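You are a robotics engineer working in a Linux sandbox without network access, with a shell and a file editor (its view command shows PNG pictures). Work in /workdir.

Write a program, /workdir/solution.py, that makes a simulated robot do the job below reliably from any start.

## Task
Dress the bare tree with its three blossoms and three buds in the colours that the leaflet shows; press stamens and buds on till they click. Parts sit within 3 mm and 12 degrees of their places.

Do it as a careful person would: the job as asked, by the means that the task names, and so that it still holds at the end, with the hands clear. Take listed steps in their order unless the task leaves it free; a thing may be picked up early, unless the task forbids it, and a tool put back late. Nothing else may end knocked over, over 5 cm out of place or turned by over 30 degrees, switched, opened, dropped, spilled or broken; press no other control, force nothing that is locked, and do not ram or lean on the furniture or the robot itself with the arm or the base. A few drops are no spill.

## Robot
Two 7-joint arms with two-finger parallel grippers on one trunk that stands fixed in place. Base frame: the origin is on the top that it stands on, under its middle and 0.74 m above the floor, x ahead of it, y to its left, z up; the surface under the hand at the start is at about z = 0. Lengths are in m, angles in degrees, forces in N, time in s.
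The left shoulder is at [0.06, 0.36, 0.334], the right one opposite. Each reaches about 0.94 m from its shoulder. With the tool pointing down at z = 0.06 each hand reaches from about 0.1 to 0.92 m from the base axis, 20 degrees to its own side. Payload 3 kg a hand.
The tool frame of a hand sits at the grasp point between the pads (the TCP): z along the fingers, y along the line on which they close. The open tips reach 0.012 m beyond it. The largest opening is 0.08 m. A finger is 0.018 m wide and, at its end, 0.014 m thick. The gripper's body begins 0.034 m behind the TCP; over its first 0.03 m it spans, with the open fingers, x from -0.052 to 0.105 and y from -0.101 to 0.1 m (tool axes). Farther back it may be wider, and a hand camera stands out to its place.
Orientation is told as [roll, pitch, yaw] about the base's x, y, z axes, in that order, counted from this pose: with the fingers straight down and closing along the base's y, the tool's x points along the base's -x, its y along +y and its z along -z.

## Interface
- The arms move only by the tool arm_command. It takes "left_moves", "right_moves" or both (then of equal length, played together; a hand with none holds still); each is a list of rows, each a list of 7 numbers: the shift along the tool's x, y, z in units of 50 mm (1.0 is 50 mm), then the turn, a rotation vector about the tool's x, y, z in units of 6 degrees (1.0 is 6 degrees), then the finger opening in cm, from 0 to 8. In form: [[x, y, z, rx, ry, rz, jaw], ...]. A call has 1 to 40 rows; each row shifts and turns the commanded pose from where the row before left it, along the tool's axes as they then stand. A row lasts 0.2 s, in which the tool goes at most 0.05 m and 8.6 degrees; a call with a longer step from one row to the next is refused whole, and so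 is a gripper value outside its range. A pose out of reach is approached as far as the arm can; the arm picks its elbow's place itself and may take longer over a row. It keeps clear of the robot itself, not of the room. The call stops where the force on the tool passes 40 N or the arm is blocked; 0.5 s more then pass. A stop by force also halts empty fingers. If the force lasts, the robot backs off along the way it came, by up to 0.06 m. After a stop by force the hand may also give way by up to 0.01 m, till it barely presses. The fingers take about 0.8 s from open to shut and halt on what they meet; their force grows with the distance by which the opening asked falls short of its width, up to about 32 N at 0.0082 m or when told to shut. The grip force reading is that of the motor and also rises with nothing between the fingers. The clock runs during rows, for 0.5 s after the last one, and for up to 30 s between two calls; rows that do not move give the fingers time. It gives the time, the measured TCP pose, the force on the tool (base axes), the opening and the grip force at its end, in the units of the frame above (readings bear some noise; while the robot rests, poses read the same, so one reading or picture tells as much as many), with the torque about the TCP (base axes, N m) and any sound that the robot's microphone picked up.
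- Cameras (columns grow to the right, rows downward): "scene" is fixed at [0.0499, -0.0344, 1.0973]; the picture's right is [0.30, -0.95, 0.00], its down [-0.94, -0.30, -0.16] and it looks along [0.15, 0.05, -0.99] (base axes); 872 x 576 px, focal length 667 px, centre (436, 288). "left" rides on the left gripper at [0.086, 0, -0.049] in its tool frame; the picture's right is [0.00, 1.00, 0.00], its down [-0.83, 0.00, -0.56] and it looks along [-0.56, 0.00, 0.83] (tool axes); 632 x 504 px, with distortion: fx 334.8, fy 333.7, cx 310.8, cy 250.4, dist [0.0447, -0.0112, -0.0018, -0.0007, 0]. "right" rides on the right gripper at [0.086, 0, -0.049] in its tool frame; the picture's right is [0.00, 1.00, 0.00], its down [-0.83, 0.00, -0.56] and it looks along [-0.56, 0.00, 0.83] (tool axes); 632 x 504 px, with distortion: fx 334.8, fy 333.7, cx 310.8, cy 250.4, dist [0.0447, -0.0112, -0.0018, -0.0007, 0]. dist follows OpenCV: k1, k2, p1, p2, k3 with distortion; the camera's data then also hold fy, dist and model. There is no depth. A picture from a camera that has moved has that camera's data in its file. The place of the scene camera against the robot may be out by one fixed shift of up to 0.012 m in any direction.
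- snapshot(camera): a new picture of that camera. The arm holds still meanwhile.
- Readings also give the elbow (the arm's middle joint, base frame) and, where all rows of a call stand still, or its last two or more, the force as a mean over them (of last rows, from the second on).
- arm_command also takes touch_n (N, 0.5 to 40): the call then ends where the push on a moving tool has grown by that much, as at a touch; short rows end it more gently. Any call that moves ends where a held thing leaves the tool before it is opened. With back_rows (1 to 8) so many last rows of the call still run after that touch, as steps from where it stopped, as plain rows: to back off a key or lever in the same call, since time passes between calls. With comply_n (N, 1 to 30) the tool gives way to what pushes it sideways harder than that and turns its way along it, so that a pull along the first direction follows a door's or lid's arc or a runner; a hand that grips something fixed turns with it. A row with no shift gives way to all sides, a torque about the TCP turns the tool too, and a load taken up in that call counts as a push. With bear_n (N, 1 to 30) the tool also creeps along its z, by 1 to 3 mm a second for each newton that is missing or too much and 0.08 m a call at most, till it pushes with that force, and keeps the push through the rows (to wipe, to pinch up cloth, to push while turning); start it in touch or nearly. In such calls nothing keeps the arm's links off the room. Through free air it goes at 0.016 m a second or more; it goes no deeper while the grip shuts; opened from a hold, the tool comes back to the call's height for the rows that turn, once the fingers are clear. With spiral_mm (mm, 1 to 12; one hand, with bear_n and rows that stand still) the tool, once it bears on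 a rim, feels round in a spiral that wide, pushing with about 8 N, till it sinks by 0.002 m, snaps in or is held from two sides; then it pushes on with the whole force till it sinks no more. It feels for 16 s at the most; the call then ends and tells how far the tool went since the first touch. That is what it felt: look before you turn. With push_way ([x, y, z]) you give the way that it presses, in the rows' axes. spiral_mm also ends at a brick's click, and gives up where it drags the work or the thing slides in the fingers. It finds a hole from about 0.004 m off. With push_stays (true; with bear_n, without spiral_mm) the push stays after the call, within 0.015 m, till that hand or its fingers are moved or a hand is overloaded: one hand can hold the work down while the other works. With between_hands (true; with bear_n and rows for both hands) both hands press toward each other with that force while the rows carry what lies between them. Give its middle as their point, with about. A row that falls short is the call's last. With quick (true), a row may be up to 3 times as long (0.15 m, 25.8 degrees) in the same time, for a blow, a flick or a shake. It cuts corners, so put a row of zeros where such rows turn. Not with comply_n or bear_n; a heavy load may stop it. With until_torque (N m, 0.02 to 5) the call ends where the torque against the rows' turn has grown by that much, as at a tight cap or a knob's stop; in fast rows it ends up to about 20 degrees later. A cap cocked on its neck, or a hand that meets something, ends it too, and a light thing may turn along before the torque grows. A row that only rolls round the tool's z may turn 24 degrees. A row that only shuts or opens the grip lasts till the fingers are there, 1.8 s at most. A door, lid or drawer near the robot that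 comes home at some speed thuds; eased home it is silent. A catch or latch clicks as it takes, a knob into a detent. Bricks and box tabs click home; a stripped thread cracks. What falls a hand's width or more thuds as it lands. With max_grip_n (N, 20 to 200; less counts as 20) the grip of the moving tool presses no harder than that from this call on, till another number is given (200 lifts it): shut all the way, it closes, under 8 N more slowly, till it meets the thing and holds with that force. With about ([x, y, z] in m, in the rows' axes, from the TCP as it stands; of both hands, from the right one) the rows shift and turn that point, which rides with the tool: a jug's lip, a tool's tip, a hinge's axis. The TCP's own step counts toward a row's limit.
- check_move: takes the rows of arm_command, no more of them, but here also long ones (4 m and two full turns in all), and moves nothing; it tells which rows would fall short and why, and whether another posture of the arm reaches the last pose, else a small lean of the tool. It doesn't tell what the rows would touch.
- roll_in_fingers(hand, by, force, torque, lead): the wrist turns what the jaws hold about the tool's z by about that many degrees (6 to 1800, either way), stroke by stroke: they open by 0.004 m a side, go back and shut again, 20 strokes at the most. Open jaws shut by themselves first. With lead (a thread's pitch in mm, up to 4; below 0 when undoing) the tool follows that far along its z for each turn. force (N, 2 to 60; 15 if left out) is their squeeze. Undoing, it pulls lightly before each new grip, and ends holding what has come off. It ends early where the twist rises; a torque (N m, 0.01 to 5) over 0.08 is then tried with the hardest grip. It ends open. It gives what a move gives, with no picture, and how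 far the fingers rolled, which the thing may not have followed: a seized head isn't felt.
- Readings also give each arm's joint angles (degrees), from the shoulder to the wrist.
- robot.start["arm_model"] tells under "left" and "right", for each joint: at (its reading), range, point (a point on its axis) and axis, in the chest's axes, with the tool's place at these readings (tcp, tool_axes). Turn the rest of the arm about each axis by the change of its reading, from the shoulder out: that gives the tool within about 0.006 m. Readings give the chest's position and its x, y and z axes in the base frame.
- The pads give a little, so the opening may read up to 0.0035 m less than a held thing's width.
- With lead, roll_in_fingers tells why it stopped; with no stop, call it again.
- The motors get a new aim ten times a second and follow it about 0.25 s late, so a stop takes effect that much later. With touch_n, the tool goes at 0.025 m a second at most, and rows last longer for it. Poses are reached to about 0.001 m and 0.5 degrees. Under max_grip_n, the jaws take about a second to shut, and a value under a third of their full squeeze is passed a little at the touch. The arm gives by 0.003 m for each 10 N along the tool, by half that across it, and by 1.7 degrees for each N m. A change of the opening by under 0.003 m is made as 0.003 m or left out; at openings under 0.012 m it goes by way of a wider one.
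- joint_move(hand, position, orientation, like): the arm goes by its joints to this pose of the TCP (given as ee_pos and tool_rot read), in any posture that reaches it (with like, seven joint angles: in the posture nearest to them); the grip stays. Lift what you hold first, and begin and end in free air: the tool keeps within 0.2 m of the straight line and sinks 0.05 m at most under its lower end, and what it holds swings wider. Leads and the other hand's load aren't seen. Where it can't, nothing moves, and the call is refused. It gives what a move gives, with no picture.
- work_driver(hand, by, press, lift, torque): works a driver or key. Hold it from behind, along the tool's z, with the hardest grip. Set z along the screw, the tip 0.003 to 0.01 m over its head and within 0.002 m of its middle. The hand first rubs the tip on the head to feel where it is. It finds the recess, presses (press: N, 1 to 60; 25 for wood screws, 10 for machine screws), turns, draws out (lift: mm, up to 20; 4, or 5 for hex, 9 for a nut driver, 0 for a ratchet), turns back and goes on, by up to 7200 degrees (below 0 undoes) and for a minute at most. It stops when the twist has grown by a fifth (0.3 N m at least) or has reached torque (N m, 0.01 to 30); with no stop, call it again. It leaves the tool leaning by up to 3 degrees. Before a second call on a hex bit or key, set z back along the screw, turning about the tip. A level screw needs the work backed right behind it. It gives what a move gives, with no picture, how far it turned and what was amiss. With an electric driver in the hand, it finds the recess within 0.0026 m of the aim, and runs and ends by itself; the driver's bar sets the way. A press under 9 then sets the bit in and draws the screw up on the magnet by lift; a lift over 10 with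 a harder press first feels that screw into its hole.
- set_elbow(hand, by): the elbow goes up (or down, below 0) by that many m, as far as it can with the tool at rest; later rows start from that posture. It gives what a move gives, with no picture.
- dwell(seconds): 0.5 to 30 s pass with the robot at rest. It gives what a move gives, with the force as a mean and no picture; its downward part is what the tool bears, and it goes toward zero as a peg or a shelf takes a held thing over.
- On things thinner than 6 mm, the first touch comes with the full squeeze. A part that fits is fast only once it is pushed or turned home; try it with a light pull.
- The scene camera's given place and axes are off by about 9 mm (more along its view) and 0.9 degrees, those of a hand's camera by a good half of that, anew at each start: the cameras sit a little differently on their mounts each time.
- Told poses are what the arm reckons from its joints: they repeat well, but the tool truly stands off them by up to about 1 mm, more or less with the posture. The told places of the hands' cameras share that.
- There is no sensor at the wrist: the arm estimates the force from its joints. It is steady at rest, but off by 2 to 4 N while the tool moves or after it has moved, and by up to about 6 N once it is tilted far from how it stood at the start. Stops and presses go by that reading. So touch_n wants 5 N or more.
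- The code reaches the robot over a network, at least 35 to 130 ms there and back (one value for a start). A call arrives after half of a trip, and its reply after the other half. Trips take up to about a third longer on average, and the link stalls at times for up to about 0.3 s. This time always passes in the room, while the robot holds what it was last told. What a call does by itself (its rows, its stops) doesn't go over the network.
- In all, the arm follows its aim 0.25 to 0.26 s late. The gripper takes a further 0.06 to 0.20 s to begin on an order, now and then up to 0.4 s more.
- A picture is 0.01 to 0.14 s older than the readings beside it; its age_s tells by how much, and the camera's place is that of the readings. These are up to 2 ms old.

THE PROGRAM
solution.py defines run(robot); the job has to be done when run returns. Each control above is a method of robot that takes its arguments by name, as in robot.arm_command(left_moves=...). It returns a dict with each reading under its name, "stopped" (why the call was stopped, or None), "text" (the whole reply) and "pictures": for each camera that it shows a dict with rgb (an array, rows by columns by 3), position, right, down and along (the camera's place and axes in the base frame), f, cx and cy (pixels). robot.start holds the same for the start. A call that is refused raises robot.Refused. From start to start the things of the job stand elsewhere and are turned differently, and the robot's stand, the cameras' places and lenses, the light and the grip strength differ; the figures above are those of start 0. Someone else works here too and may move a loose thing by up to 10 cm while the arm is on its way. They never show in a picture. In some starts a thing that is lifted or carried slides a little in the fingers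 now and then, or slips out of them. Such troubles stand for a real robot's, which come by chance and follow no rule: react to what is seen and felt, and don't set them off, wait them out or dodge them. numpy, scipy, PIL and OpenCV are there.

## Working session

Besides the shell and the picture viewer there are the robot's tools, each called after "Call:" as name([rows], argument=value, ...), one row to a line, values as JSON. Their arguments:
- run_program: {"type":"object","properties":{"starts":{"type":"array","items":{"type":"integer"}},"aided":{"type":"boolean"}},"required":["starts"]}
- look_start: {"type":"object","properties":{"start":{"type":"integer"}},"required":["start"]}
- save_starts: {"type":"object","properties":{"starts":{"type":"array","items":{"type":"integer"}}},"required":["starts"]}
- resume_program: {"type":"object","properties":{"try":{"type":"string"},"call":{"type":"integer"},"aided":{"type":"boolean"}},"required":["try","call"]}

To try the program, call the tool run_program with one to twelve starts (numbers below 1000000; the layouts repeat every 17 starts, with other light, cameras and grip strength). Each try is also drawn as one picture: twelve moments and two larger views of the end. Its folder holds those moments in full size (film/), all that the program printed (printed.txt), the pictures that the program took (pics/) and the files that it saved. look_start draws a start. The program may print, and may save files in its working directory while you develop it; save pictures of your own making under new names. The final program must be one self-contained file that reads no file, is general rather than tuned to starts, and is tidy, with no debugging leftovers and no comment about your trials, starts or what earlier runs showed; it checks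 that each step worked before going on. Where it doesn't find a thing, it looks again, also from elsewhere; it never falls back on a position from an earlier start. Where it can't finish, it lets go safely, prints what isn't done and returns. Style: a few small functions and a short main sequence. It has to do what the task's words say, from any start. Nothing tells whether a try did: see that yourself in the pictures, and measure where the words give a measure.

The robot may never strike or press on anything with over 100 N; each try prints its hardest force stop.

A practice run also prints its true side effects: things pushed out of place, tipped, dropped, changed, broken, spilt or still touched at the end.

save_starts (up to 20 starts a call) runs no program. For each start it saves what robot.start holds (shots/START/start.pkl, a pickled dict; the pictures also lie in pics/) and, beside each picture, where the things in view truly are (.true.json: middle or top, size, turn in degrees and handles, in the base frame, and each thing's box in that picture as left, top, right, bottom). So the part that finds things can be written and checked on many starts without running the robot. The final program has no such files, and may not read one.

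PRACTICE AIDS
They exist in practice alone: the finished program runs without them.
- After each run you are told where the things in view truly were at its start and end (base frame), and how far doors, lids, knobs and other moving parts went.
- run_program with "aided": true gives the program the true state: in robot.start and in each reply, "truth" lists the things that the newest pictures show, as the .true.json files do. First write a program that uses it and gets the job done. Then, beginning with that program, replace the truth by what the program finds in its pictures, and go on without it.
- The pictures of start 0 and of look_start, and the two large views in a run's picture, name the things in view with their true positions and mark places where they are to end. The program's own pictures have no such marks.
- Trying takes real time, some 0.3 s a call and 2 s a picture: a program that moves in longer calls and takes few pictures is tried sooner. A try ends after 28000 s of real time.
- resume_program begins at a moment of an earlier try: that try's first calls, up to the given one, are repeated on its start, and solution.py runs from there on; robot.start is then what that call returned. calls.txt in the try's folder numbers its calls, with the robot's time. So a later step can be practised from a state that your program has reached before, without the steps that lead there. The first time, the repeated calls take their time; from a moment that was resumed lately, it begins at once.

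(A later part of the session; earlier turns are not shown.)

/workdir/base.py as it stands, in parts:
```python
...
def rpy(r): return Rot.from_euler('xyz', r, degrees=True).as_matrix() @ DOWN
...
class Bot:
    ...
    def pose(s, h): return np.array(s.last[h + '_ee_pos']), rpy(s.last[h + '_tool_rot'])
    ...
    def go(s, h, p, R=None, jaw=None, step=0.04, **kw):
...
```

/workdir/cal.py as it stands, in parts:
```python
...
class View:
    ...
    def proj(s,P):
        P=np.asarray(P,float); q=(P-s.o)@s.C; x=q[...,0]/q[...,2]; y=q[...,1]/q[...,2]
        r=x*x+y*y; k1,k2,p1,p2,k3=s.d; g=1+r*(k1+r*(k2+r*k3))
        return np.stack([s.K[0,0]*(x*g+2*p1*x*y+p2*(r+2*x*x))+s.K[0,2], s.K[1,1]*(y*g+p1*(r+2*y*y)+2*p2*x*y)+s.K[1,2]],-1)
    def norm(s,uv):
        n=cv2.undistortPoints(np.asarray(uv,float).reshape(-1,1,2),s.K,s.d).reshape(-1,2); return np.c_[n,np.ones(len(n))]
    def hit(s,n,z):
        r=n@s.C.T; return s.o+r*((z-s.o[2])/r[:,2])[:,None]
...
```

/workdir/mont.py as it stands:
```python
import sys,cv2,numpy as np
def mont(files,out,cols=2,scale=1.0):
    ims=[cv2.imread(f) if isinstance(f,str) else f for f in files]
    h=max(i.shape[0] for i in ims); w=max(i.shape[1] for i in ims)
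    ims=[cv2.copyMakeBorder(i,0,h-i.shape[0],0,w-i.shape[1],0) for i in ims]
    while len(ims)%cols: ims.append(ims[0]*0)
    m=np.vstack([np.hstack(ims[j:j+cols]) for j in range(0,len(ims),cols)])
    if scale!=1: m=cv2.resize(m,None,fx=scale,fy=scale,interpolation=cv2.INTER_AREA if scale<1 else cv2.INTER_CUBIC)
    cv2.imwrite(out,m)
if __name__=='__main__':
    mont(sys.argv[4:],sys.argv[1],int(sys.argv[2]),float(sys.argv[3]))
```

View /workdir/tmp/a.png

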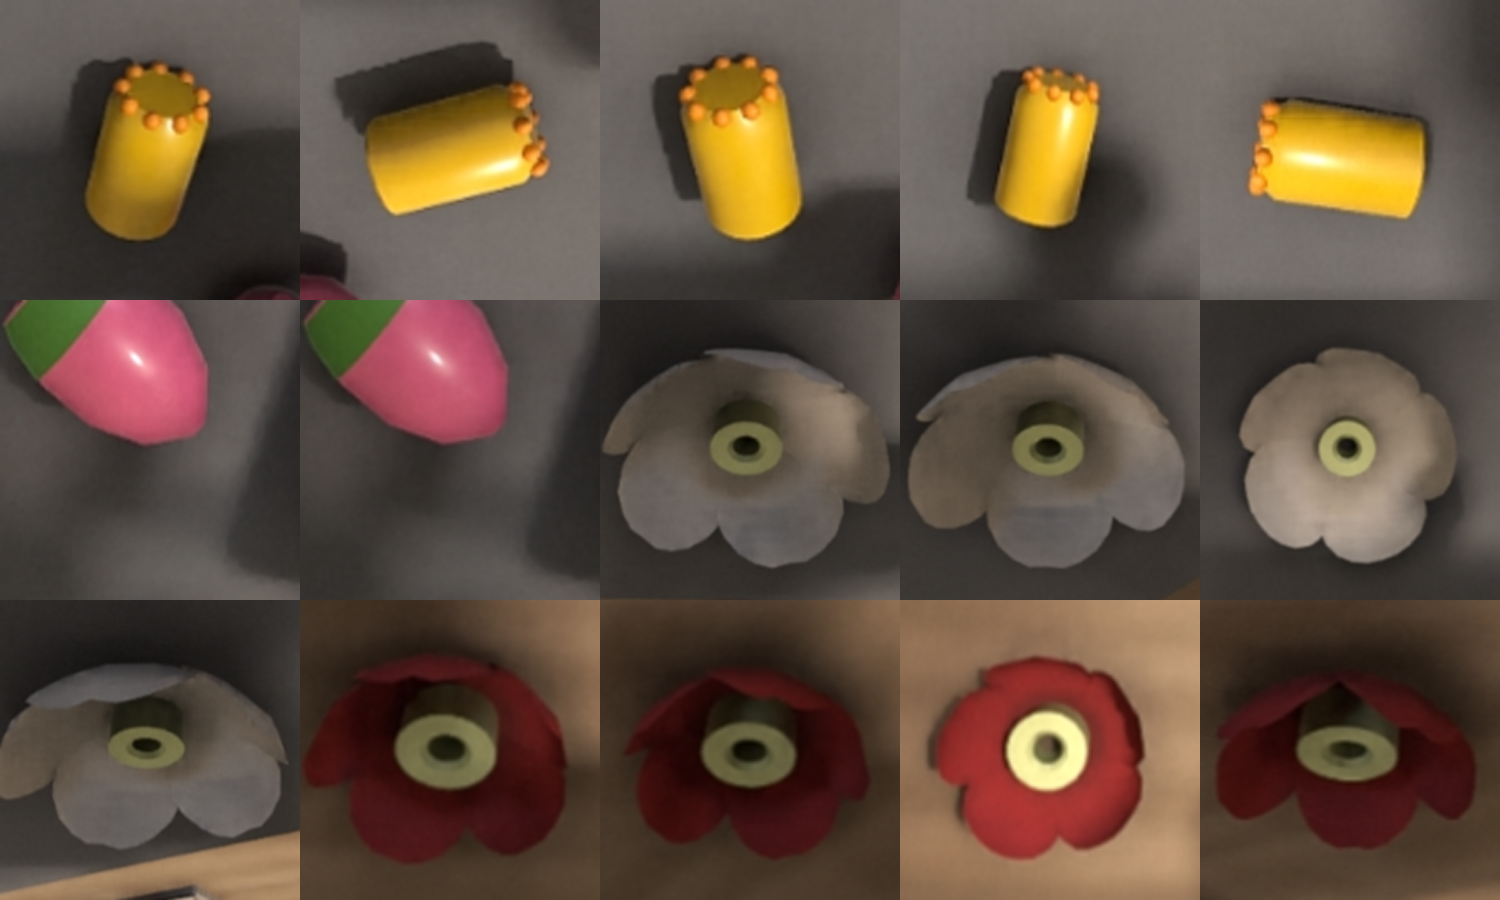

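View /workdir/tmp/b.png

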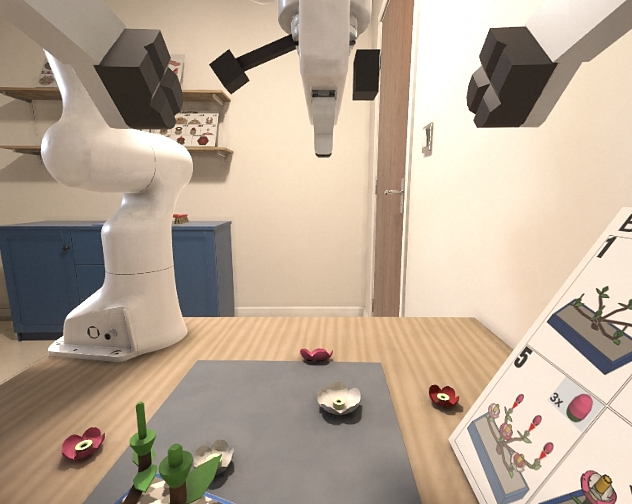

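```bash
cd /workdir; cat > geo.py <<'E'
from cal import *
def basis(a):
    a=np.asarray(a,float); a=a/np.linalg.norm(a); u=np.cross(a,[1,0,0] if abs(a[0])<0.8 else [0,1,0]); u/=np.linalg.norm(u)
    return np.column_stack([u,np.cross(a,u),a])
def outline(v,prof,c,R,step=1.5):
    t=np.linspace(0,2*np.pi,72,endpoint=False)
    idx=np.array([(i,a) for i in range(len(prof)) for a in t])
    def pts(prof,idx):
        p=np.asarray(prof)[idx[:,0].astype(int)]; return np.c_[p[:,0]*np.cos(idx[:,1]),p[:,0]*np.sin(idx[:,1]),p[:,1]]
    uv=v.proj(c+pts(prof,idx)@R.T)
    h=cv2.convexHull(uv.astype(np.float32),returnPoints=False)[:,0]
    a,b=h,np.roll(h,-1); d=uv[b]-uv[a]; L=np.linalg.norm(d,axis=1); s=np.r_[0,np.cumsum(L)]
    q=np.arange(0,s[-1],step); k=np.searchsorted(s,q,'right')-1; w=((q-s[k])/L[k])[:,None]
    n=np.c_[d[k,1],-d[k,0]]/L[k,None]
    return (lambda pr:pts(pr,idx[a[k]])*(1-w)+pts(pr,idx[b[k]])*w),n
def edges(score,uv,n,reach):
    t=np.arange(-reach-2,reach+2.01,0.5); P=(uv[:,None]+t[None,:,None]*n[:,None]).astype(np.float32)
    s=cv2.remap(score,P[...,0],P[...,1],cv2.INTER_LINEAR,borderMode=cv2.BORDER_REPLICATE)
    g=s[:,:-4]-s[:,4:]; tt=t[2:-2]; k=np.argmax(g[:,1:-1],1)+1; i=np.arange(len(k))
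    a,b,c=g[i,k-1],g[i,k],g[i,k+1]
    return tt[k]+0.5*np.clip(0.5*(a-c)/np.minimum(a-2*b+c,-1e-6),-1,1),b
def fit(V,S,model,x,reach=(6,4,3,2,2),thr=0.08,draw=None):
    x=np.array(x,float)
    for r in reach:
        obs=[]
        for v,s in zip(V,S):
            for j,(prof,c,R) in enumerate(model(x)):
                f,n=outline(v,prof,c,R); uv=v.proj(c+f(prof)@R.T); d,g=edges(s,uv,n,r)
                ok=(g>thr)&(uv[:,0]>3)&(uv[:,0]<628)&(uv[:,1]>3)&(uv[:,1]<500); obs.append((v,j,f,n,uv+d[:,None]*n,ok))
        def res(x):
            m=model(x); return np.concatenate([((v.proj(m[j][1]+f(m[j][0])@m[j][2].T)-t)*n).sum(1)[ok] for v,j,f,n,t,ok in obs])
        o=least_squares(res,x,loss='cauchy',f_scale=0.5); x=o.x
    return x,np.median(abs(o.fun)),len(o.fun)
def green(rgb):
    f=rgb.astype(np.float32); return (f[...,1]-np.maximum(f[...,0],f[...,2]))/(f[...,1]+15)
E
cat > t.py <<'E'
from geo import *
np.set_printoptions(suppress=True,precision=2,linewidth=150)
D=pickle.load(open('runs/004_start0/D.pkl','rb'))
I=np.eye(3)
for h in('right','left'):
  V=[View(a['pic'],np.load(f"tmp/cal_{a['h']}.npy")) for a in D if a['h']==h]; S=[green(v.rgb) for v in V]
  for p,L in (((297.9,-38.4,138),28),((284.2,-125.9,152),28),((290.1,-213.8,131),28),((360.7,-73.9,153),9),((358.3,-163.2,164),9),((358,-236.1,144),9)):
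    def model(x):
        c=x[:3]/1000; r,L,R1,R2,H=x[3:]/1000
        return [([(r-0.001,0),(r,-0.0012),(r,-L)],c,I),([(R1,-L),(R2,-L-H)],c,I)]
    print(h,*fit(V,S,model,[*p,2.5,L,7.5,4.5,10]))
D=pickle.load(open('runs/005_start0/D.pkl','rb'))
def views(n,k): return [View(a['pic'],np.load(f"tmp/cal_{a['h']}.npy")) for a in D if a['name']==n][k]
def hub(rgb):
    f=rgb.astype(np.float32); return (2*f[...,1]-f[...,0]-f[...,2])/(f[...,1]+25)
for n,c in(('large',(421,131,19)),('small',(562,155,10))):
    V=views(n,slice(0,4)); S=[np.log(v.rgb[...,1].astype(np.float32)+15)*0.3+hub(v.rgb) for v in V]
    print(n,*fit(V,S,lambda x:[([(x[3]/1000,0)],x[:3]/1000,I)],[*c,7]))
def yel(rgb):
    f=rgb.astype(np.float32); return (f[...,0]-f[...,2])/(f[...,0]+25)
V=views('stamen',slice(2,5))
def model(x):
    a=np.radians(x[3]); return [([(x[4]/1000,-x[5]/2000),(x[4]/1000,x[5]/2000)],x[:3]/1000,basis([np.cos(a),np.sin(a),0]))]
print(*fit(V,[yel(v.rgb) for v in V],model,[445,-307,16,168,6.5,22],reach=(15,10,6,4,3,2)))
# walls from scene pictures
for i,pts in ((14,[(797,160),(833,470)]),(13,[(157,112),(740,157),(805,545),(20,510)]),(7,[(288,208),(710,227),(830,570),(172,500)]),(1,[(438,189)]),(2,[(118,392),(443,155),(698,215),(460,560)]),(9,[(234,78)])):
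    p=pickle.load(open(f'shots/{i}/start.pkl','rb'))['pictures']['scene']; v=View(p); print(i,v.hit(v.norm(pts),0)[:,:2].round(2).tolist())
E
python3 t.py
python3 -c "
import cv2,pickle
from mont import mont
mont([pickle.load(open(f'shots/{i}/start.pkl','rb'))['pictures']['scene']['rgb'][:,:,::-1] for i in (2,14)],'tmp/a.png',2,0.7)"
```

```text
right [298.01 -38.05 139.68   2.54  26.05   8.36   3.91  11.38] 0.3657639784500183 1344
right [ 284.2  -126.1   153.4     2.46   26.14    8.32    3.9    10.94] 0.36532524794412036 1646
right [ 290.17 -214.11  133.51    2.46   26.19    8.21    4.15   10.6 ] 0.3862588156935705 1161
right [364.11 -71.94 152.96   3.31   9.53   8.4    3.86  11.11] 0.35394353543624396 967
right [ 360.17 -163.91  164.67    3.4     9.11    8.11    3.92   11.03] 0.471464738090765 985
right [ 360.18 -238.    144.7     3.48    9.24    8.29    4.05   10.83] 0.410314024972607 706
left [297.6  -38.44 138.75   2.36  26.29   8.15   3.43  11.82] 0.4272809870938352 1276
left [ 283.57 -126.38  152.62    2.36   25.93    8.1     4.27   10.98] 0.5294998822944921 1499
left [ 289.53 -214.28  132.48    2.45   26.22    8.22    3.48   11.53] 0.5360991069935903 1160
left [363.31 -72.52 152.25   3.17   9.49   8.22   3.54  11.17] 0.4913048781510664 956
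left [ 359.16 -164.4   163.81    3.28    9.25    8.03    3.95   10.66] 0.5149900086712482 924
left [ 359.43 -238.33  143.39    3.61    9.06    8.18    3.6    11.14] 0.5304242879923444 720
large [420.98 130.22  17.55   7.7 ] 0.29764471761608835 308
small [562.08 154.5    8.78   8.01] 0.20722660248578126 288
[ 449.16 -305.24   17.68  167.67    6.95   22.42] 0.600898909840269 397
14 [[0.75, -0.6], [0.17, -0.58]]
13 [[0.71, 0.65], [0.71, -0.65], [-0.06, -0.67], [-0.13, 0.65]]
7 [[0.68, 0.53], [0.71, -0.77], [-0.13, -0.75], [-0.12, 0.55]]
1 [[0.74, -0.66]]
2 [[0.7, 0.64], [0.73, -0.69], [-0.09, -0.71], [-0.09, 0.63]]
9 [[0.76, 0.57]]
```

```bash
cd /workdir; cat > mk.sh <<'E'
(cat base.py; sed '/^if __name__/,$d' cal.py; sed '1d' geo.py; python3 -c "
import numpy as np
print('CAL=',{h:np.load(f'tmp/cal_{h}.npy')[:6].round(6).tolist() for h in('left','right')})"; cat $1) > solution.py
E
cat > exp1.py <<'E'
np.set_printoptions(suppress=True,precision=2,linewidth=200)
def hubscore(rgb):
    f=rgb.astype(np.float32); return (2*f[...,1]-f[...,0]-f[...,2])/(f[...,1]+25)+0.3*np.log(f[...,1]+15)
def run(robot):
    b = Bot(robot); D=[]; I=np.eye(3)
    def shot(h,name):
        o=robot.snapshot(camera=h); D.append(dict(name=name,h=h,pic=o['pictures'][h],pose=b.pose(h),w=b.last[h+'_width'],truth=o['truth']))
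        pickle.dump(D,open('D.pkl','wb'))
        print('TRUTH',name,[(t['name'][:6],t['centre'],t['yaw'],t['tilt']) for t in o['truth'] if np.linalg.norm(np.array(t['centre'])-b.pose(h)[0])<0.07])
        return View(o['pictures'][h],np.array(CAL[h]))
    def exact(h,p,R):
        for i in range(5):
            b.go(h,p,R)
            if np.linalg.norm(b.pose(h)[0]-p)<0.00025: break
    def grip(h,jaw):
        b.jaw[h]=jaw; b.last=robot.arm_command(**{h+'_moves':[[0,0,0,0,0,0,jaw]]}); print('GRIP',jaw,b.last[h+'_width'],b.last[h+'_finger_force'],b.last[h+'_ee_pos'],b.last[h+'_ft_force'],b.last['stopped'])
    def hubfit(v,c):
        x,e,n=fit([v],[hubscore(v.rgb)],lambda x:[([(0.0078,0)],x/1000,I)],np.array(c)*1000,reach=(10,6,3,2)); print('HUB',x,e,n); return x/1000
    b.go('right',[0.42,-0.45,0.3],rpy([0,0,0]))
    h='left'; R=rpy([0,0,0])
    peg=np.array([0.2975,-0.0384,0.139])
    for c,top,op,off in (([0.429,0.133],0.027,7.2,0.0),([0.562,0.155],0.015,5.5,0.009)):
        b.go(h,[*c,0.3],R,jaw=op)
        b.go(h,[*c,top+0.03],R); b.go(h,[*c,top+0.006],R)
        hz=top-(0.009 if off==0 else 0.006)
        p=hubfit(shot(h,'open'),[*c,hz])
        grip(h,0)
        p=hubfit(shot(h,'shut'),p); q,Q=b.pose(h); loc=Q.T@(p-q); print('LOC',loc*1000)
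        b.go(h,[*c,0.22],R)
        q,Q=b.pose(h); p=hubfit(shot(h,'up'),q+Q@loc); print('LOC',Q.T@(p-q)*1000)
        b.go(h,[*peg[:2],0.22],R)
        tgt=peg+[0,0,0.009+0.003]-R@loc
        b.go(h,tgt+[0,0,0.01],R); v=shot(h,'above'); 
        exact(h,tgt,R); v=shot(h,'above'); q,Q=b.pose(h); p=hubfit(v,q+Q@loc); print('LOC',Q.T@(p-q)*1000)
        o=b.go(h,tgt-[0,0,0.003+0.026-off+0.002],R,step=0.003,touch_n=6); print(o['text'])
        shot(h,'on')
        grip(h,op-0.6); shot(h,'rel')
        b.go(h,[*peg[:2],0.22],R); shot(h,'done')
    b.go(h,[0.42,0.35,0.33],R)
    h='right'
    S=np.array([0.52,-0.58,0])
    for name,c,az,op in (('stamen',[0.451,-0.305,0.016],168,3.5),('bud',[0.495,-0.285,0.0195],173,4)):
        R=rpy([0,0,az-180])
        b.go(h,[*c[:2],0.25],R,jaw=op); b.go(h,[*c[:2],0.05],R); b.go(h,[*c[:2],0.0235],R); shot(h,'open'); grip(h,0); shot(h,'shut')
        b.go(h,[*c[:2],0.06],R); b.go(h,[0.47,-0.45,0.06],R)
        R=rpy([0,0,150-180-180*0]); R=rpy([0,0,-110]) 
        b.go(h,S+[0,0,0.06],R); b.go(h,S+[0,0,0.015],R); grip(h,op); shot(h,'laid'); b.go(h,S+[0,0,0.06],R)
        a=-R[:,0]*-1
        yaw=np.degrees(np.arctan2(a[1],a[0])); print('top toward',yaw)
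        R=rpy([0,50,yaw]); g=S+[0,0,0.0162]+a*(0.002 if name=='stamen' else 0.0)
        b.go(h,g+[0,0,0.05],R); b.go(h,g+[0,0,0.015],R); shot(h,'tilt'); exact(h,g,R); grip(h,0); shot(h,'tiltshut')
        b.go(h,g+[0,0,0.05],R); R=rpy([0,-28,yaw]); b.go(h,g+[0,0,0.05],R); shot(h,'turned')
        o=b.go(h,g+[0,0,0.018],R); o=b.go(h,g+[0,0,-0.002],R,step=0.002,touch_n=5); shot(h,'stood'); grip(h,op); shot(h,'stoodrel')
        b.go(h,g+[0,0,0.06],R); R=rpy([0,0,0]); b.go(h,g+[0,0,0.06],R); shot(h,'standing')
        S=S+[-0.12,0,0]
E
bash mk.sh exp1.py
```

```text
(no output)
```

Call:
run_program(starts=[0], aided=true)

```text
start 0: the program ran to its end; ended at 109 s after 116 calls; force stops 0; side effects: none; picture: runs/006_start0/film.png
truly, at the start (base frame, m): large petal ring middle [0.392, 0.259, 0.014], turned 5.0 degrees; small petal ring middle [0.302, 0.036, 0.017], turned 83.0 degrees; large petal ring middle [0.478, -0.055, 0.018], turned 115.0 degrees; small petal ring middle [0.14, 0.071, 0.008], turned 23.0 degrees; large petal ring middle [0.429, 0.133, 0.018], turned 166.0 degrees; small petal ring middle [0.562, 0.155, 0.008], turned 114.0 degrees; stamen middle [0.123, -0.262, 0.007], turned 11.0 degrees; flower bud middle [0.529, -0.405, 0.011], turned -162.0 degrees; stamen middle [0.451, -0.305, 0.016], turned -102.0 degrees; flower bud middle [0.495, -0.285, 0.019], turned -97.0 degrees; stamen middle [0.525, -0.151, 0.007], turned 2.0 degrees; flower bud middle [0.28, -0.31, 0.019], turned 138.0 degrees; blossom tree leaflet middle [0.63, -0.13, 0.133], turned -90.0 degrees; bare tree middle [0.322, -0.13, 0.087], turned -90.0 degrees; grey project board middle [0.35, -0.13, 0.005], turned -90.0 degrees
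truly, at the end (base frame, m): large petal ring middle [0.392, 0.259, 0.014], turned 5.0 degrees; small petal ring middle [0.302, 0.036, 0.017], turned 83.0 degrees; large petal ring middle [0.478, -0.055, 0.018], turned 115.0 degrees; small petal ring middle [0.14, 0.071, 0.008], turned 23.0 degrees; large petal ring middle [0.373, 0.06, 0.018], turned 172.0 degrees; small petal ring middle [0.298, -0.038, 0.121], turned 116.0 degrees; stamen middle [0.123, -0.262, 0.007], turned 11.0 degrees; flower bud middle [0.529, -0.405, 0.011], turned -162.0 degrees; stamen middle [0.531, -0.583, 0.007], turned -21.0 degrees; flower bud middle [0.495, -0.285, 0.019], turned -97.0 degrees; stamen middle [0.525, -0.151, 0.007], turned 2.0 degrees; flower bud middle [0.28, -0.31, 0.019], turned 138.0 degrees
26.8  40.9] ang 159.7 F [-1.5, -1.3, -1.1] w 0.0 None J [-39.9, 40.5, 19.6, 104.8, 164.8, -32.5, 117.6] []
GRIP 4 0.04 0.0 [0.5082, -0.5532, 0.0559] [-1.5, -1.3, -1.0] None
TRUTH laid [('stamen', [0.531, -0.583, 0.007], -21.0, 90)]
go right [ 0.4  -0.58  0.06] err [108.2  26.8  -4.1] ang 159.7 F [-1.4, -1.3, -1.0] w 0.04 None J [-39.9, 40.5, 19.6, 104.8, 164.8, -32.5, 117.6] []
top toward 70.00000000000001
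go right [ 0.4  -0.58  0.07] err [95.9 22.8 -9.1] ang 51.8 F [1.0, -0.2, -0.3] w 0.04 None J [-32.1, 38.6, 12.7, 106.5, 162.3, -33.0, 119.8] []
go right [ 0.4  -0.58  0.03] err [83.7 17.9 23.4] ang 45.7 F [0.4, -0.2, -0.7] w 0.04 None J [-23.0, 38.1, 3.7, 107.7, 162.5, -33.0, 119.7] []
TRUTH tilt []
go right [ 0.4  -0.58  0.02] err [71.2 13.  33.7] ang 39.1 F [-0.2, -0.1, -0.2] w 0.04 None J [-12.8, 38.9, -5.9, 109.1, 162.4, -32.5, 119.8] []
go right [ 0.4  -0.58  0.02] err [66.6 10.9 30.9] ang 36.2 F [-0.3, 0.1, -0.2] w 0.04 None J [-8.8, 40.0, -9.6, 109.2, 162.4, -32.7, 119.8] []
go right [ 0.4  -0.58  0.02] err [60.1  7.6 28.4] ang 33.2 F [-1.3, -1.8, 0.9] w 0.04 None J [-4.6, 40.9, -13.6, 109.9, 162.3, -32.4, 119.8] []
go right [ 0.4  -0.58  0.02] err [54.   5.2 27.2] ang 30.2 F [0.3, -2.1, -0.2] w 0.04 None J [-0.8, 42.2, -17.1, 110.2, 162.4, -32.7, 119.8] []
go right [ 0.4  -0.58  0.02] err [49.1  2.9 25. ] ang 27.5 F [-3.6, 0.2, 0.8] w 0.04 None J [2.6, 43.3, -20.0, 110.8, 162.0, -32.2, 119.8] []
GRIP 0 0.0 24.7 [0.449, -0.5771, 0.041] [-2.4, -0.2, 0.5] None
TRUTH tiltshut []
go right [ 0.4  -0.58  0.07] err [ 42.7   1.4 -21.3] ang 24.2 F [0.4, -1.4, 0.3] w 0.0 None J [7.5, 44.5, -24.4, 111.6, 162.6, -32.6, 119.8] []
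go right [ 0.4  -0.58  0.07] err [14.3  0.8 -7.9] ang 19.6 F [-1.6, 0.9, 0.4] w 0.0 None J [-59.1, 36.9, 28.1, 116.5, 164.8, -32.4, 89.2] []
TRUTH turned []
go right [ 0.4  -0.58  0.03] err [11.3  1.4 18.7] ang 16.4 F [-0.6, -0.7, 0.5] w 0.0 None J [-64.3, 39.3, 31.9, 116.2, 164.8, -32.7, 86.8] []
go right [ 0.4  -0.58  0.01] err [-1.8  5.7  3. ] ang 5.1 F [0.4, -1.5, 2.7] w 0.0 None J [-78.5, 51.2, 39.9, 114.3, 164.8, -32.7, 75.9] []
TRUTH stood []
GRIP 4 0.04 0.1 [0.3982, -0.5739, 0.0171] [0.4, 0.3, 1.2] None
TRUTH stoodrel []
go right [ 0.4  -0.58  0.08] err [ -1.8   6.7 -56.1] ang 5.1 F [-0.9, -1.1, 1.1] w 0.04 None J [-79.1, 50.9, 40.5, 114.8, 164.8, -32.6, 75.9] []
go right [ 0.4  -0.58  0.08] err [ -1.2   2.2 -28.8] ang 37.6 F [-1.8, -1.0, -0.4] w 0.04 None J [-68.9, 37.3, 34.0, 121.5, 164.8, -26.5, 117.6] []
TRUTH standing []
```

```bash
cd /workdir; grep -v '^left_\|^right_\|^chest\|^t:' runs/006_start0/printed.txt | head -90 | cut -c1-190 | sed 's/ J \[.*//'; cat > show.py <<'E'
import sys,pickle,cv2,numpy as np
from mont import mont
D=pickle.load(open(sys.argv[1]+'/D.pkl','rb')); idx=eval(sys.argv[2])
mont([cv2.putText(D[i]['pic']['rgb'][200:,150:480,::-1].copy(),f"{i} {D[i]['name']}",(5,20),0,0.6,(0,255,255),1) for i in idx],'tmp/a.png',int(sys.argv[3]))
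E
python3 show.py runs/006_start0 "[0,1,2,7,8,9,10,12,13,14,15,16,17,18,19,20,21,22,23,24]" 5
```

```text
go right [ 0.42 -0.45  0.3 ] err [-0.8 -0.6  0.1] ang 0.2 F [-0.2, -0.4, -0.5] w 0.0801 None
go left [0.43 0.13 0.3 ] err [-0.8 -0.3 -0.7] ang 0.1 F [0.0, 0.2, 2.0] w 0.072 None
go left [0.43 0.13 0.06] err [0.4 0.2 0.4] ang 0.1 F [-0.8, 0.3, 1.6] w 0.072 None
go left [0.43 0.13 0.03] err [ 0.1 -0.2  0. ] ang 0.1 F [-1.1, 0.3, 2.3] w 0.072 None
TRUTH open [('large ', [0.429, 0.133, 0.018], 166.0, 0)]
HUB [430.28 132.59  16.7 ] 0.12917697011740403 84
GRIP 0 0.0546 31.6 [0.4292, 0.1329, 0.0333] [-0.9, -0.8, 1.1] None
TRUTH shut [('large ', [0.429, 0.134, 0.018], 166.0, 0)]
HUB [430.87 133.07  16.45] 0.11967980418483445 84
LOC [-1.67  0.17 16.85]
go left [0.43 0.13 0.22] err [-0.9 -0.4  0.2] ang 0.2 F [-2.0, 0.4, 0.2] w 0.0543 None
TRUTH up [('large ', [0.428, 0.133, 0.204], 173.0, 0)]
HUB [429.67 132.75 202.99] 0.12150244584156514 80
LOC [-1.57  0.15 17.21]
go left [ 0.3  -0.04  0.22] err [40.2 52.9 -0.5] ang 0.3 F [0.5, -1.2, 0.1] w 0.0165 stopped in row 5 (left hand): the held thing left the tool; the commanded pose is now the measured one J 
go left [ 0.3  -0.04  0.18] err [-1.  -0.9 -0.4] ang 0.4 F [0.0, 0.7, 1.9] w 0.0 None
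TRUTH above []
go left [ 0.3  -0.04  0.17] err [0.9 0.8 0.3] ang 0.5 F [-1.8, -0.2, 3.1] w 0.0 None
go left [ 0.3  -0.04  0.17] err [-0.4  0.4 -0.6] ang 0.5 F [-0.3, -2.3, 2.2] w 0.0 None
go left [ 0.3  -0.04  0.17] err [-0.2 -0.5  0.5] ang 0.2 F [-0.5, -0.1, 1.7] w 0.0 None
go left [ 0.3  -0.04  0.17] err [ 1.1 -0.2  0.3] ang 0.4 F [-2.0, -0.8, 0.3] w 0.0 None
go left [ 0.3  -0.04  0.17] err [-0.6  0.6 -0.8] ang 0.4 F [-0.3, -0.6, 1.2] w 0.0 None
TRUTH above []
HUB [284.12 -42.81 163.96] 0.4722229641469893 40
LOC [11.09 -4.8   3.11]
go left [ 0.3  -0.04  0.14] err [ 0.2 -0.  14.8] ang 0.2 F [-1.0, -0.6, 3.5] w 0.0 stopped in row 8 (left hand): the force on the tool changed by as much as was asked; the commanded pose now
left joints allow a turn about the tool's z of: [270.0, -50.0]
stopped in row 8 (left hand): the force on the tool changed by as much as was asked; the commanded pose now lies on the row's line, as far along as the tool got
TRUTH on []
GRIP 6.6000000000000005 0.0661 0.0 [0.296, -0.0385, 0.1516] [-0.8, -0.2, 3.0] None
TRUTH rel []
go left [ 0.3  -0.04  0.22] err [-1.   1.1  0. ] ang 0.3 F [-1.0, -0.3, 0.4] w 0.0661 None
TRUTH done []
go left [0.56 0.15 0.3 ] err [0.6 0.  0.1] ang 0.1 F [-0.4, 0.5, -0.6] w 0.0552 None
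go left [0.56 0.15 0.04] err [ 0.  -1.   0.4] ang 0.4 F [-2.5, -0.7, 0.9] w 0.0552 None
go left [0.56 0.15 0.02] err [ 0.4  1.  -0.2] ang 0.3 F [-1.1, -1.5, 1.9] w 0.0552 None
TRUTH open [('small ', [0.562, 0.155, 0.008], 114.0, 0)]
HUB [561.1  154.35   9.65] 0.11436231323868698 89
GRIP 0 0.0378 32.7 [0.5624, 0.156, 0.0207] [-1.1, -1.6, 2.1] None
TRUTH shut [('small ', [0.562, 0.157, 0.008], 114.0, 0)]
HUB [561.43 156.18   9.4 ] 0.13326835314782673 88
LOC [ 0.99  0.14 11.29]
go left [0.56 0.15 0.22] err [-0.1 -0.3  0.6] ang 0.4 F [-0.9, -0.7, -0.8] w 0.0378 None
TRUTH up [('small ', [0.561, 0.156, 0.207], 114.0, 0)]
HUB [560.1  154.92 209.37] 0.15525046581938307 89
LOC [ 1.8   0.17 11.23]
go left [ 0.3  -0.04  0.22] err [0.1 0.4 1. ] ang 0.5 F [1.4, -1.3, 0.5] w 0.0378 None
go left [ 0.3  -0.04  0.17] err [-0.3  0.3 -0.3] ang 0.1 F [-0.4, -0.8, 0.6] w 0.0378 None
TRUTH above [('small ', [0.298, -0.038, 0.159], 114.0, 0)]
go left [ 0.3  -0.04  0.16] err [ 0.4 -0.1  0.2] ang 0.1 F [-1.3, -0.8, 1.8] w 0.0378 None
go left [ 0.3  -0.04  0.16] err [ 0.4 -0.1  0.4] ang 0.1 F [-1.4, -0.7, 1.8] w 0.0378 None
go left [ 0.3  -0.04  0.16] err [ 0.1 -0.1 -0.8] ang 0.4 F [0.4, -0.3, 1.3] w 0.0378 None
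go left [ 0.3  -0.04  0.16] err [0.  0.6 0.6] ang 0.1 F [0.0, -1.5, 0.5] w 0.0378 None
go left [ 0.3  -0.04  0.16] err [-0.3 -0.2  0.2] ang 0.4 F [-1.2, 2.6, -0.3] w 0.0378 None
TRUTH above [('small ', [0.298, -0.038, 0.149], 114.0, 0)]
HUB [297.16 -38.9  150.66] 0.10145673667956641 89
LOC [ 0.98 -0.26 11.84]
go left [ 0.3  -0.04  0.14] err [-0.3 -0.1 14.7] ang 0.4 F [-1.8, -0.9, 1.2] w 0.0378 stopped in row 5 (left hand): the force on the tool changed by as much as was asked; the commanded pose 
left joints allow a turn about the tool's z of: [270.0, -50.0]
stopped in row 5 (left hand): the force on the tool changed by as much as was asked; the commanded pose now lies on the row's line, as far along as the tool got
TRUTH on [('small ', [0.298, -0.038, 0.142], 114.0, 0)]
GRIP 4.9 0.0487 0.1 [0.2982, -0.0386, 0.1549] [-1.8, -1.0, 1.4] None
TRUTH rel [('small ', [0.298, -0.038, 0.121], 116.0, 0)]
go left [ 0.3  -0.04  0.22] err [-0.7 -0.1  0.1] ang 0.3 F [0.8, -2.1, 1.1] w 0.0487 None
TRUTH done []
go left [0.42 0.35 0.33] err [-2.1  1.1  0.5] ang 0.5 F [-0.1, -2.8, 1.9] w 0.0487 None
go right [ 0.45 -0.3   0.25] err [ 0.3 -1.1 -0.1] ang 0.1 F [-0.5, -0.6, 2.1] w 0.0347 None
go right [ 0.45 -0.3   0.05] err [-0.1  1.2  0.1] ang 0.1 F [-2.7, -0.3, 2.2] w 0.0347 None
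go right [ 0.45 -0.3   0.02] err [-0.2  0.4  0.9] ang 0.1 F [0.4, 1.1, 0.6] w 0.0347 None
TRUTH open [('stamen', [0.451, -0.305, 0.016], -102.0, 90), ('flower', [0.495, -0.285, 0.019], -97.0, 90)]
GRIP 0 0.0129 32.2 [0.4507, -0.3045, 0.0243] [-0.6, 0.6, 0.2] None
TRUTH shut [('stamen', [0.451, -0.305, 0.016], -102.0, 90), ('flower', [0.495, -0.285, 0.019], -97.0, 90)]
go right [ 0.45 -0.3   0.06] err [-0.2 -0.3  0. ] ang 0.2 F [-1.0, -2.0, -0.2] w 0.0129 None
go right [ 0.47 -0.45  0.06] err [-0.2 -1.   0. ] ang 0.3 F [-0.8, -0.5, 0.2] w 0.0129 None
go right [ 0.52 -0.58  0.06] err [0.3 0.7 0.3] ang 0.2 F [-2.8, -1.3, 0.0] w 0.0129 None
go right [ 0.52 -0.58  0.01] err [ 0.4 -0.4  0.8] ang 0.5 F [-1.5, -2.5, -1.1] w 0.0129 None
GRIP 3.5 0.035 0.0 [0.5199, -0.5799, 0.0155] [-0.6, -2.3, -1.3] None
TRUTH laid [('stamen', [0.519, -0.58, 0.007], 160.0, 90)]
go right [ 0.52 -0.58  0.06] err [-0.6  0.2  0.1] ang 0.5 F [-1.1, 0.7, 0.0] w 0.035 None
top toward 70.00000000000001
go right [ 0.52 -0.58  0.07] err [-1.9 -0.4 -2.5] ang 31.5 F [-1.0, -0.4, 0.1] w 0.035 None
go right [ 0.52 -0.58  0.03] err [-3.  -0.9 30.6] ang 30.3 F [-0.9, -2.0, 0.6] w 0.035 None
TRUTH tilt [('stamen', [0.519, -0.58, 0.007], 160.0, 90)]
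go right [ 0.52 -0.58  0.02] err [-4.1 -2.1 42.7] ang 28.9 F [-0.8, -3.1, 0.3] w 0.035 None
go right [ 0.52 -0.58  0.02] err [-5.5 -2.5 40.6] ang 27.8 F [-1.2, -1.7, 1.7] w 0.035 None
go right [ 0.52 -0.58  0.02] err [-6.3 -2.6 38.5] ang 26.5 F [-1.7, -0.9, 0.1] w 0.035 None
go right [ 0.52 -0.58  0.02] err [-6.6 -2.8 36.5] ang 25.5 F [-1.8, -1.5, 2.2] w 0.035 None
go right [ 0.52 -0.58  0.02] err [-8.5 -3.6 34. ] ang 24.4 F [-1.0, -2.0, 1.1] w 0.035 None
GRIP 0 0.0 24.9 [0.5123, -0.5819, 0.0503] [-1.6, -3.0, 1.5] None
TRUTH tiltshut [('stamen', [0.519, -0.58, 0.007], 160.0, 90)]
```

View /workdir/tmp/a.png

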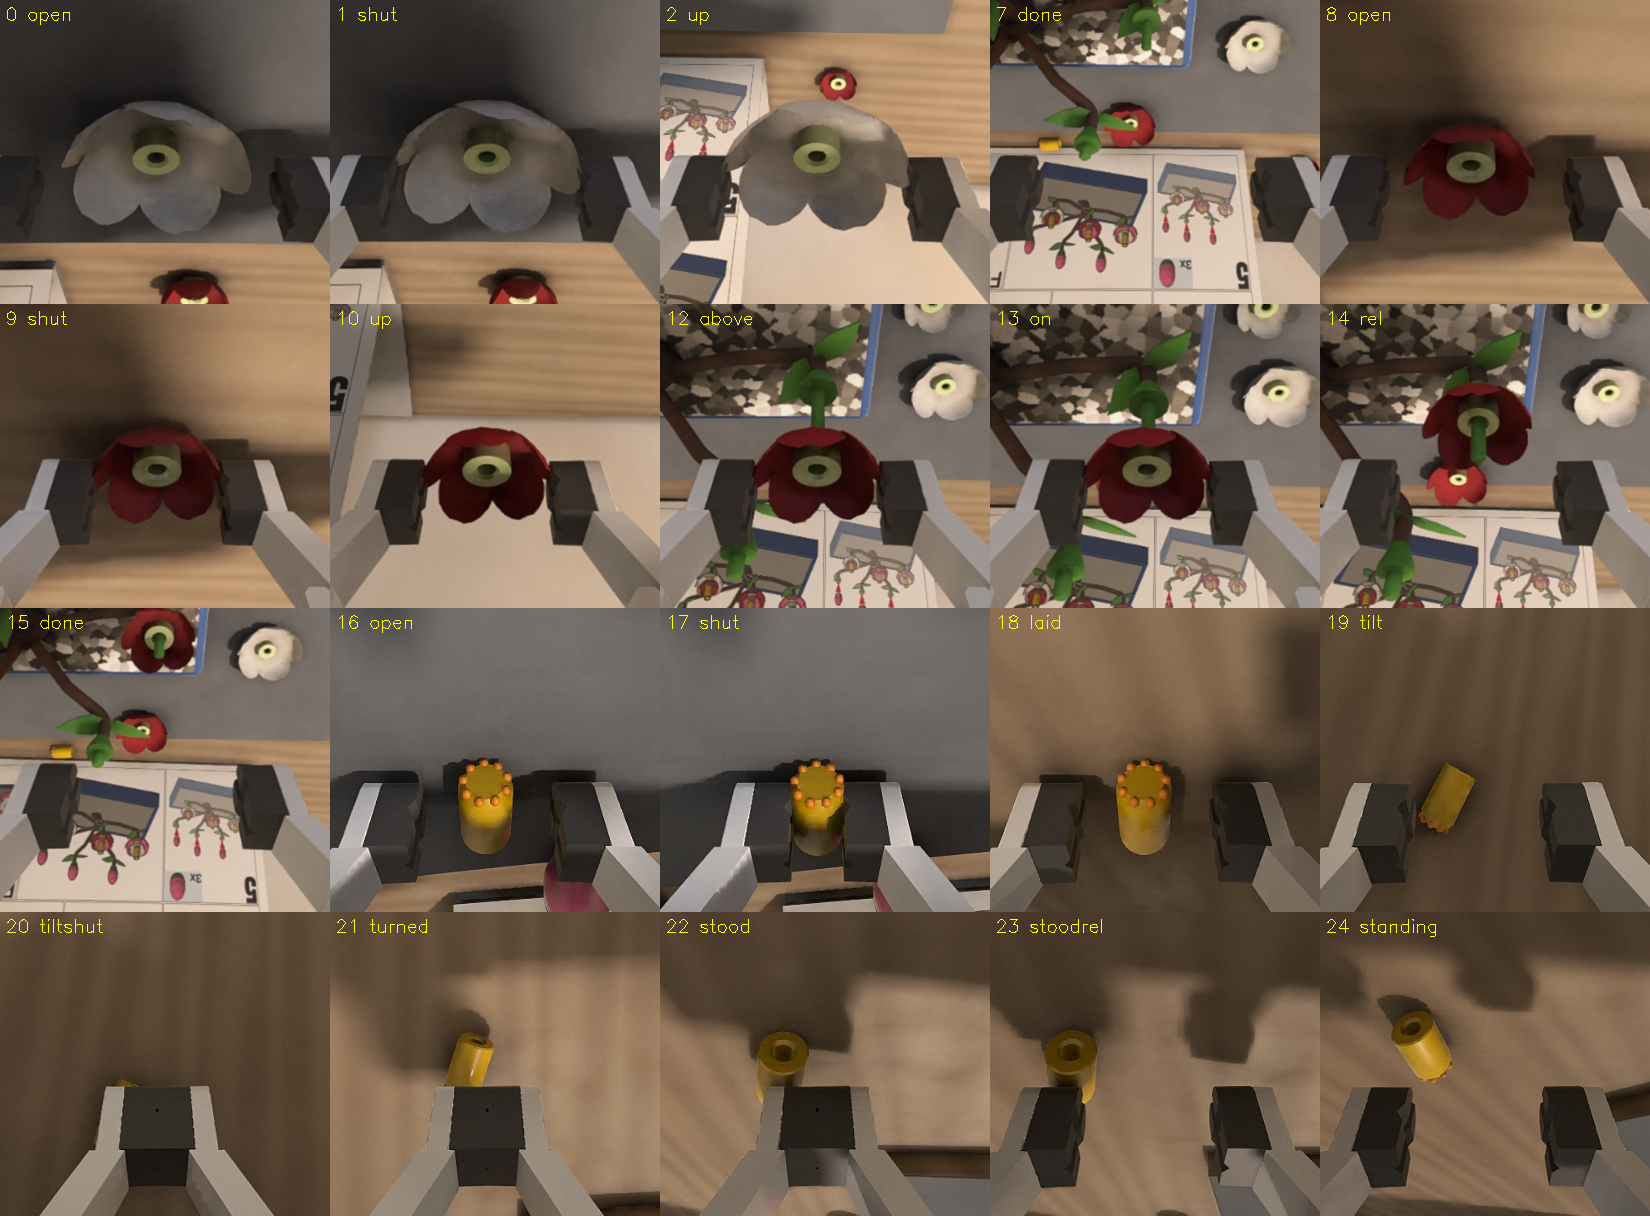

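```bash
cd /workdir; python3 - <<'E'
s=open('exp1.py').read()
head=s[:s.index("    b.go('right',[0.42,-0.45,0.3]")]
body='''
    def near(name,c):
        T=[t for t in D[-1]['truth'] if name in t['name']]
        return np.array(min(T,key=lambda t:np.linalg.norm(np.array(t['centre'][:2])-c[:2]))['centre'])
    b.go('right',[0.42,-0.45,0.3],rpy([0,0,0]))
    h='left'; R=rpy([0,0,0]); c=[0.429,0.133]
    b.go(h,[*c,0.3],R,jaw=7.2)
    for i in range(8):
        o=robot.arm_command(left_moves=[[0,0,0.2*(-1)**i,0,0,0,7.2]]); print('WALK',o['left_ee_pos'],o['left_tool_rot']); b.last=o
    b.go(h,[*c,0.06],R); b.go(h,[*c,0.030],R); grip(h,0); shot(h,'shut')
    b.go(h,[*c,0.07],R)
    for i in range(6):
        b.go(h,[0.429+0.0*i,0.133+0.2*(i%2==0),0.07],R); shot(h,'carry')
    b.go(h,[*c,0.031],R); grip(h,7.2); b.go(h,[*c,0.3],R)
    b.go(h,[0.42,0.35,0.33],R)
    h='right'
    for name,c,az,op,S,peg,L in (('stamen',[0.451,-0.305,0.016],168,3.5,[0.52,-0.58,0],[0.2902,-0.2141,0.1335],0.022),('bud',[0.495,-0.285,0.0195],173,4,[0.52,-0.58,0],[0.3602,-0.238,0.1447],0.031)):
        R=rpy([0,0,az-180]); S=np.array(S); peg=np.array(peg)
        b.go(h,[*c[:2],0.25],R,jaw=op); b.go(h,[*c[:2],0.05],R); b.go(h,[*c[:2],0.0235],R); shot(h,'open'); grip(h,0); shot(h,'shut')
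        b.go(h,[*c[:2],0.06],R); b.go(h,[0.47,-0.45,0.06],R)
        R=rpy([0,0,155])
        b.go(h,S+[0,0,0.06],R); b.go(h,S+[0,0,0.015],R); grip(h,op); shot(h,'laid'); b.go(h,S+[0,0,0.06],R)
        b.go(h,S+[0,0,0.06],rpy([0,0,60]))
        a=R[:,0]; yaw=-25
        R=rpy([0,50,yaw]); g=S+[0,0,0.0165]+a*(0.004 if name=='stamen' else 0.002)
        b.go(h,g+[0,0,0.05],R); b.go(h,g+[0,0,0.015],R); shot(h,'tilt'); b.go(h,g,R); grip(h,0); shot(h,'tiltshut')
        b.go(h,g+[0,0,0.05],R); R=rpy([0,-28,yaw]); b.go(h,g+[0,0,0.05],R); shot(h,'turned')
        o=b.go(h,g+[0,0,0.018],R); o=b.go(h,g+[0,0,-0.002],R,step=0.002,touch_n=5); shot(h,'stood'); grip(h,op); shot(h,'stoodrel')
        b.go(h,g+[0,0,0.06],R); R=rpy([0,0,0]); b.go(h,g+[0,0,0.06],R); shot(h,'standing')
        p=near(name,S); zt=0.021 if name=='stamen' else 0.018
        b.go(h,[*p[:2],0.06],R); b.go(h,[*p[:2],zt],R); shot(h,'around'); grip(h,0); shot(h,'held'); q=b.pose(h)[0]; p=near(name,S)
        off=np.array([p[0]-q[0],0,-q[2]]); print('OFF',off*1000)
        b.go(h,[*p[:2],0.22],R); t=peg-off
        b.go(h,[*t[:2],0.22],R); b.go(h,t+[0,0,0.004],R); shot(h,'above')
        for dz in (0.003,0.006,0.009,0.012,0.015,0.018):
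            b.last=o=robot.arm_command(right_moves=[[0,0,0.03*(2.33 if dz==0.003 else 1),0,0,0,0]]*2); print('PUSH',dz,(b.pose(h)[0]-t)*1000,o[h+'_ft_force'],o['stopped'],[k for k in o if 'left_' not in k and 'right_' not in k and 'chest' not in k and 'joints' not in k][3:],o.get('sound'))
        shot(h,'pushed'); grip(h,op); shot(h,'rel'); b.go(h,[*t[:2],0.24],R); shot(h,'done')
        b.go(h,[0.45,-0.3,0.25],R)
'''
open('exp2.py','w').write(head+body)
E
bash mk.sh exp2.py
```

```text
(no output)
```

Call:
run_program(starts=[0], aided=true)

```text
start 0: the program ran to its end; ended at 146 s after 135 calls; force stops 0; side effects: none; picture: runs/007_start0/film.png
truly, at the start (base frame, m): large petal ring middle [0.392, 0.259, 0.014], turned 5.0 degrees; small petal ring middle [0.302, 0.036, 0.017], turned 83.0 degrees; large petal ring middle [0.478, -0.055, 0.018], turned 115.0 degrees; small petal ring middle [0.14, 0.071, 0.008], turned 23.0 degrees; large petal ring middle [0.429, 0.133, 0.018], turned 166.0 degrees; small petal ring middle [0.562, 0.155, 0.008], turned 114.0 degrees; stamen middle [0.123, -0.262, 0.007], turned 11.0 degrees; flower bud middle [0.529, -0.405, 0.011], turned -162.0 degrees; stamen middle [0.451, -0.305, 0.016], turned -102.0 degrees; flower bud middle [0.495, -0.285, 0.019], turned -97.0 degrees; stamen middle [0.525, -0.151, 0.007], turned 2.0 degrees; flower bud middle [0.28, -0.31, 0.019], turned 138.0 degrees; blossom tree leaflet middle [0.63, -0.13, 0.133], turned -90.0 degrees; bare tree middle [0.322, -0.13, 0.087], turned -90.0 degrees; grey project board middle [0.35, -0.13, 0.005], turned -90.0 degrees
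truly, at the end (base frame, m): large petal ring middle [0.392, 0.261, 0.013], turned 6.0 degrees; small petal ring middle [0.302, 0.036, 0.017], turned 83.0 degrees; large petal ring middle [0.478, -0.055, 0.018], turned 115.0 degrees; small petal ring middle [0.14, 0.071, 0.008], turned 23.0 degrees; large petal ring middle [0.429, 0.134, 0.018], turned 173.0 degrees; small petal ring middle [0.562, 0.155, 0.008], turned 114.0 degrees; flower bud middle [0.529, -0.405, 0.011], turned -162.0 degrees; flower bud middle [0.433, -0.314, 0.02], turned 179.0 degrees; stamen middle [0.525, -0.151, 0.007], turned 2.0 degrees; blossom tree leaflet middle [0.63, -0.13, 0.133], turned -90.0 degrees; bare tree middle [0.322, -0.13, 0.087], turned -90.0 degrees; grey project board middle [0.35, -0.13, 0.005], turned -90.0 degrees
 0.5 -0.2  1. ] ang 0.2 F [-3.3, -0.5, 2.5] w 0.0 None J [-130.1, -66.8, 119.4, 133.7, 126.8, 41.1, -77.3] []
TRUTH stood [('flower', [0.478, -0.558, 0.011], 64.0, 90)]
GRIP 4 0.04 0.0 [0.5222, -0.581, 0.0155] [-2.3, -0.3, 3.0] None
TRUTH stoodrel [('flower', [0.478, -0.558, 0.011], 64.0, 90)]
go right [ 0.52 -0.58  0.08] err [-0.5  0.6 -0.2] ang 0.2 F [-1.8, -0.1, 0.0] w 0.04 None J [-125.5, -59.7, 112.1, 138.0, 117.0, 40.1, -73.7] []
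go right [ 0.52 -0.58  0.08] err [-0.1 -1.1  0. ] ang 0.2 F [-1.3, -0.3, 0.7] w 0.04 None J [-132.4, -61.3, 108.3, 128.1, 75.9, 59.0, -72.0] []
TRUTH standing []
go right [ 0.48 -0.56  0.06] err [ 0.6  0.5 -0.7] ang 0.3 F [-1.4, -1.0, -1.2] w 0.04 None J [-127.0, -59.3, 109.3, 136.7, 80.2, 55.3, -75.5] []
go right [ 0.48 -0.56  0.02] err [-0.3  0.1  0.5] ang 0.5 F [-1.1, -1.4, -0.4] w 0.04 None J [-131.3, -62.2, 115.5, 134.2, 84.8, 53.5, -77.0] []
TRUTH around [('flower', [0.478, -0.558, 0.011], 64.0, 90)]
GRIP 0 0.0202 32.2 [0.4776, -0.5581, 0.0188] [-1.6, -1.4, 0.3] None
TRUTH held [('flower', [0.479, -0.558, 0.01], 84.0, 89)]
OFF [  1.4   0.  -18.8]
go right [ 0.48 -0.56  0.22] err [ 0.2  0.5 -0.1] ang 0.3 F [-1.2, -1.1, -0.3] w 0.0199 None J [-113.1, -54.4, 82.8, 137.4, 59.9, 69.1, -66.9] []
go right [ 0.36 -0.24  0.22] err [-2.5 -0.3 -1.8] ang 0.3 F [-2.7, -1.2, 0.0] w 0.0199 None J [-40.2, -67.3, 67.3, 161.8, 61.4, 75.2, -22.9] []
go right [ 0.36 -0.24  0.17] err [1.  0.2 0. ] ang 0.3 F [-2.2, -0.5, 3.8] w 0.0199 None J [-43.1, -63.3, 77.6, 163.1, 70.3, 67.8, -25.5] []
TRUTH above [('flower', [0.362, -0.237, 0.159], 83.0, 90)]
PUSH 0.003 [ 1.4  0.5 -0.8] [-1.8, -1.4, 7.1] None ['truth', 'pictures'] None
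PUSH 0.006 [ 1.7  0.7 -1. ] [-2.7, -1.2, 16.1] None ['truth', 'pictures'] None
PUSH 0.009 [ 3.2  0.7 -1.8] [0.8, 1.6, 20.3] None ['truth', 'pictures'] None
PUSH 0.012 [ 3.9  0.6 -2.7] [3.0, 1.9, 23.9] None ['truth', 'pictures'] None
PUSH 0.015 [ 5.5  0.7 -5.1] [9.2, -0.9, 25.6] None ['truth', 'pictures'] None
PUSH 0.018 [ 6.1  0.6 -6.8] [11.7, -1.0, 28.3] None ['truth', 'pictures'] None
TRUTH pushed [('flower', [0.367, -0.237, 0.153], 155.0, 57)]
GRIP 4 0.0398 0.1 [0.3649, -0.2372, 0.1563] [-3.0, 0.3, 1.2] None
TRUTH rel []
go right [ 0.36 -0.24  0.24] err [ -4.2  -0.6 -10.9] ang 0.6 F [-0.9, 0.2, -1.6] w 0.0398 None J [-39.8, -67.0, 64.8, 161.3, 58.9, 76.5, -22.3] []
TRUTH done []
go right [ 0.45 -0.3   0.25] err [0.3 0.4 0. ] ang 0.4 F [0.1, -1.7, 0.2] w 0.0398 None J [-63.5, -55.0, 68.9, 148.2, 54.1, 71.0, -32.2] []
```

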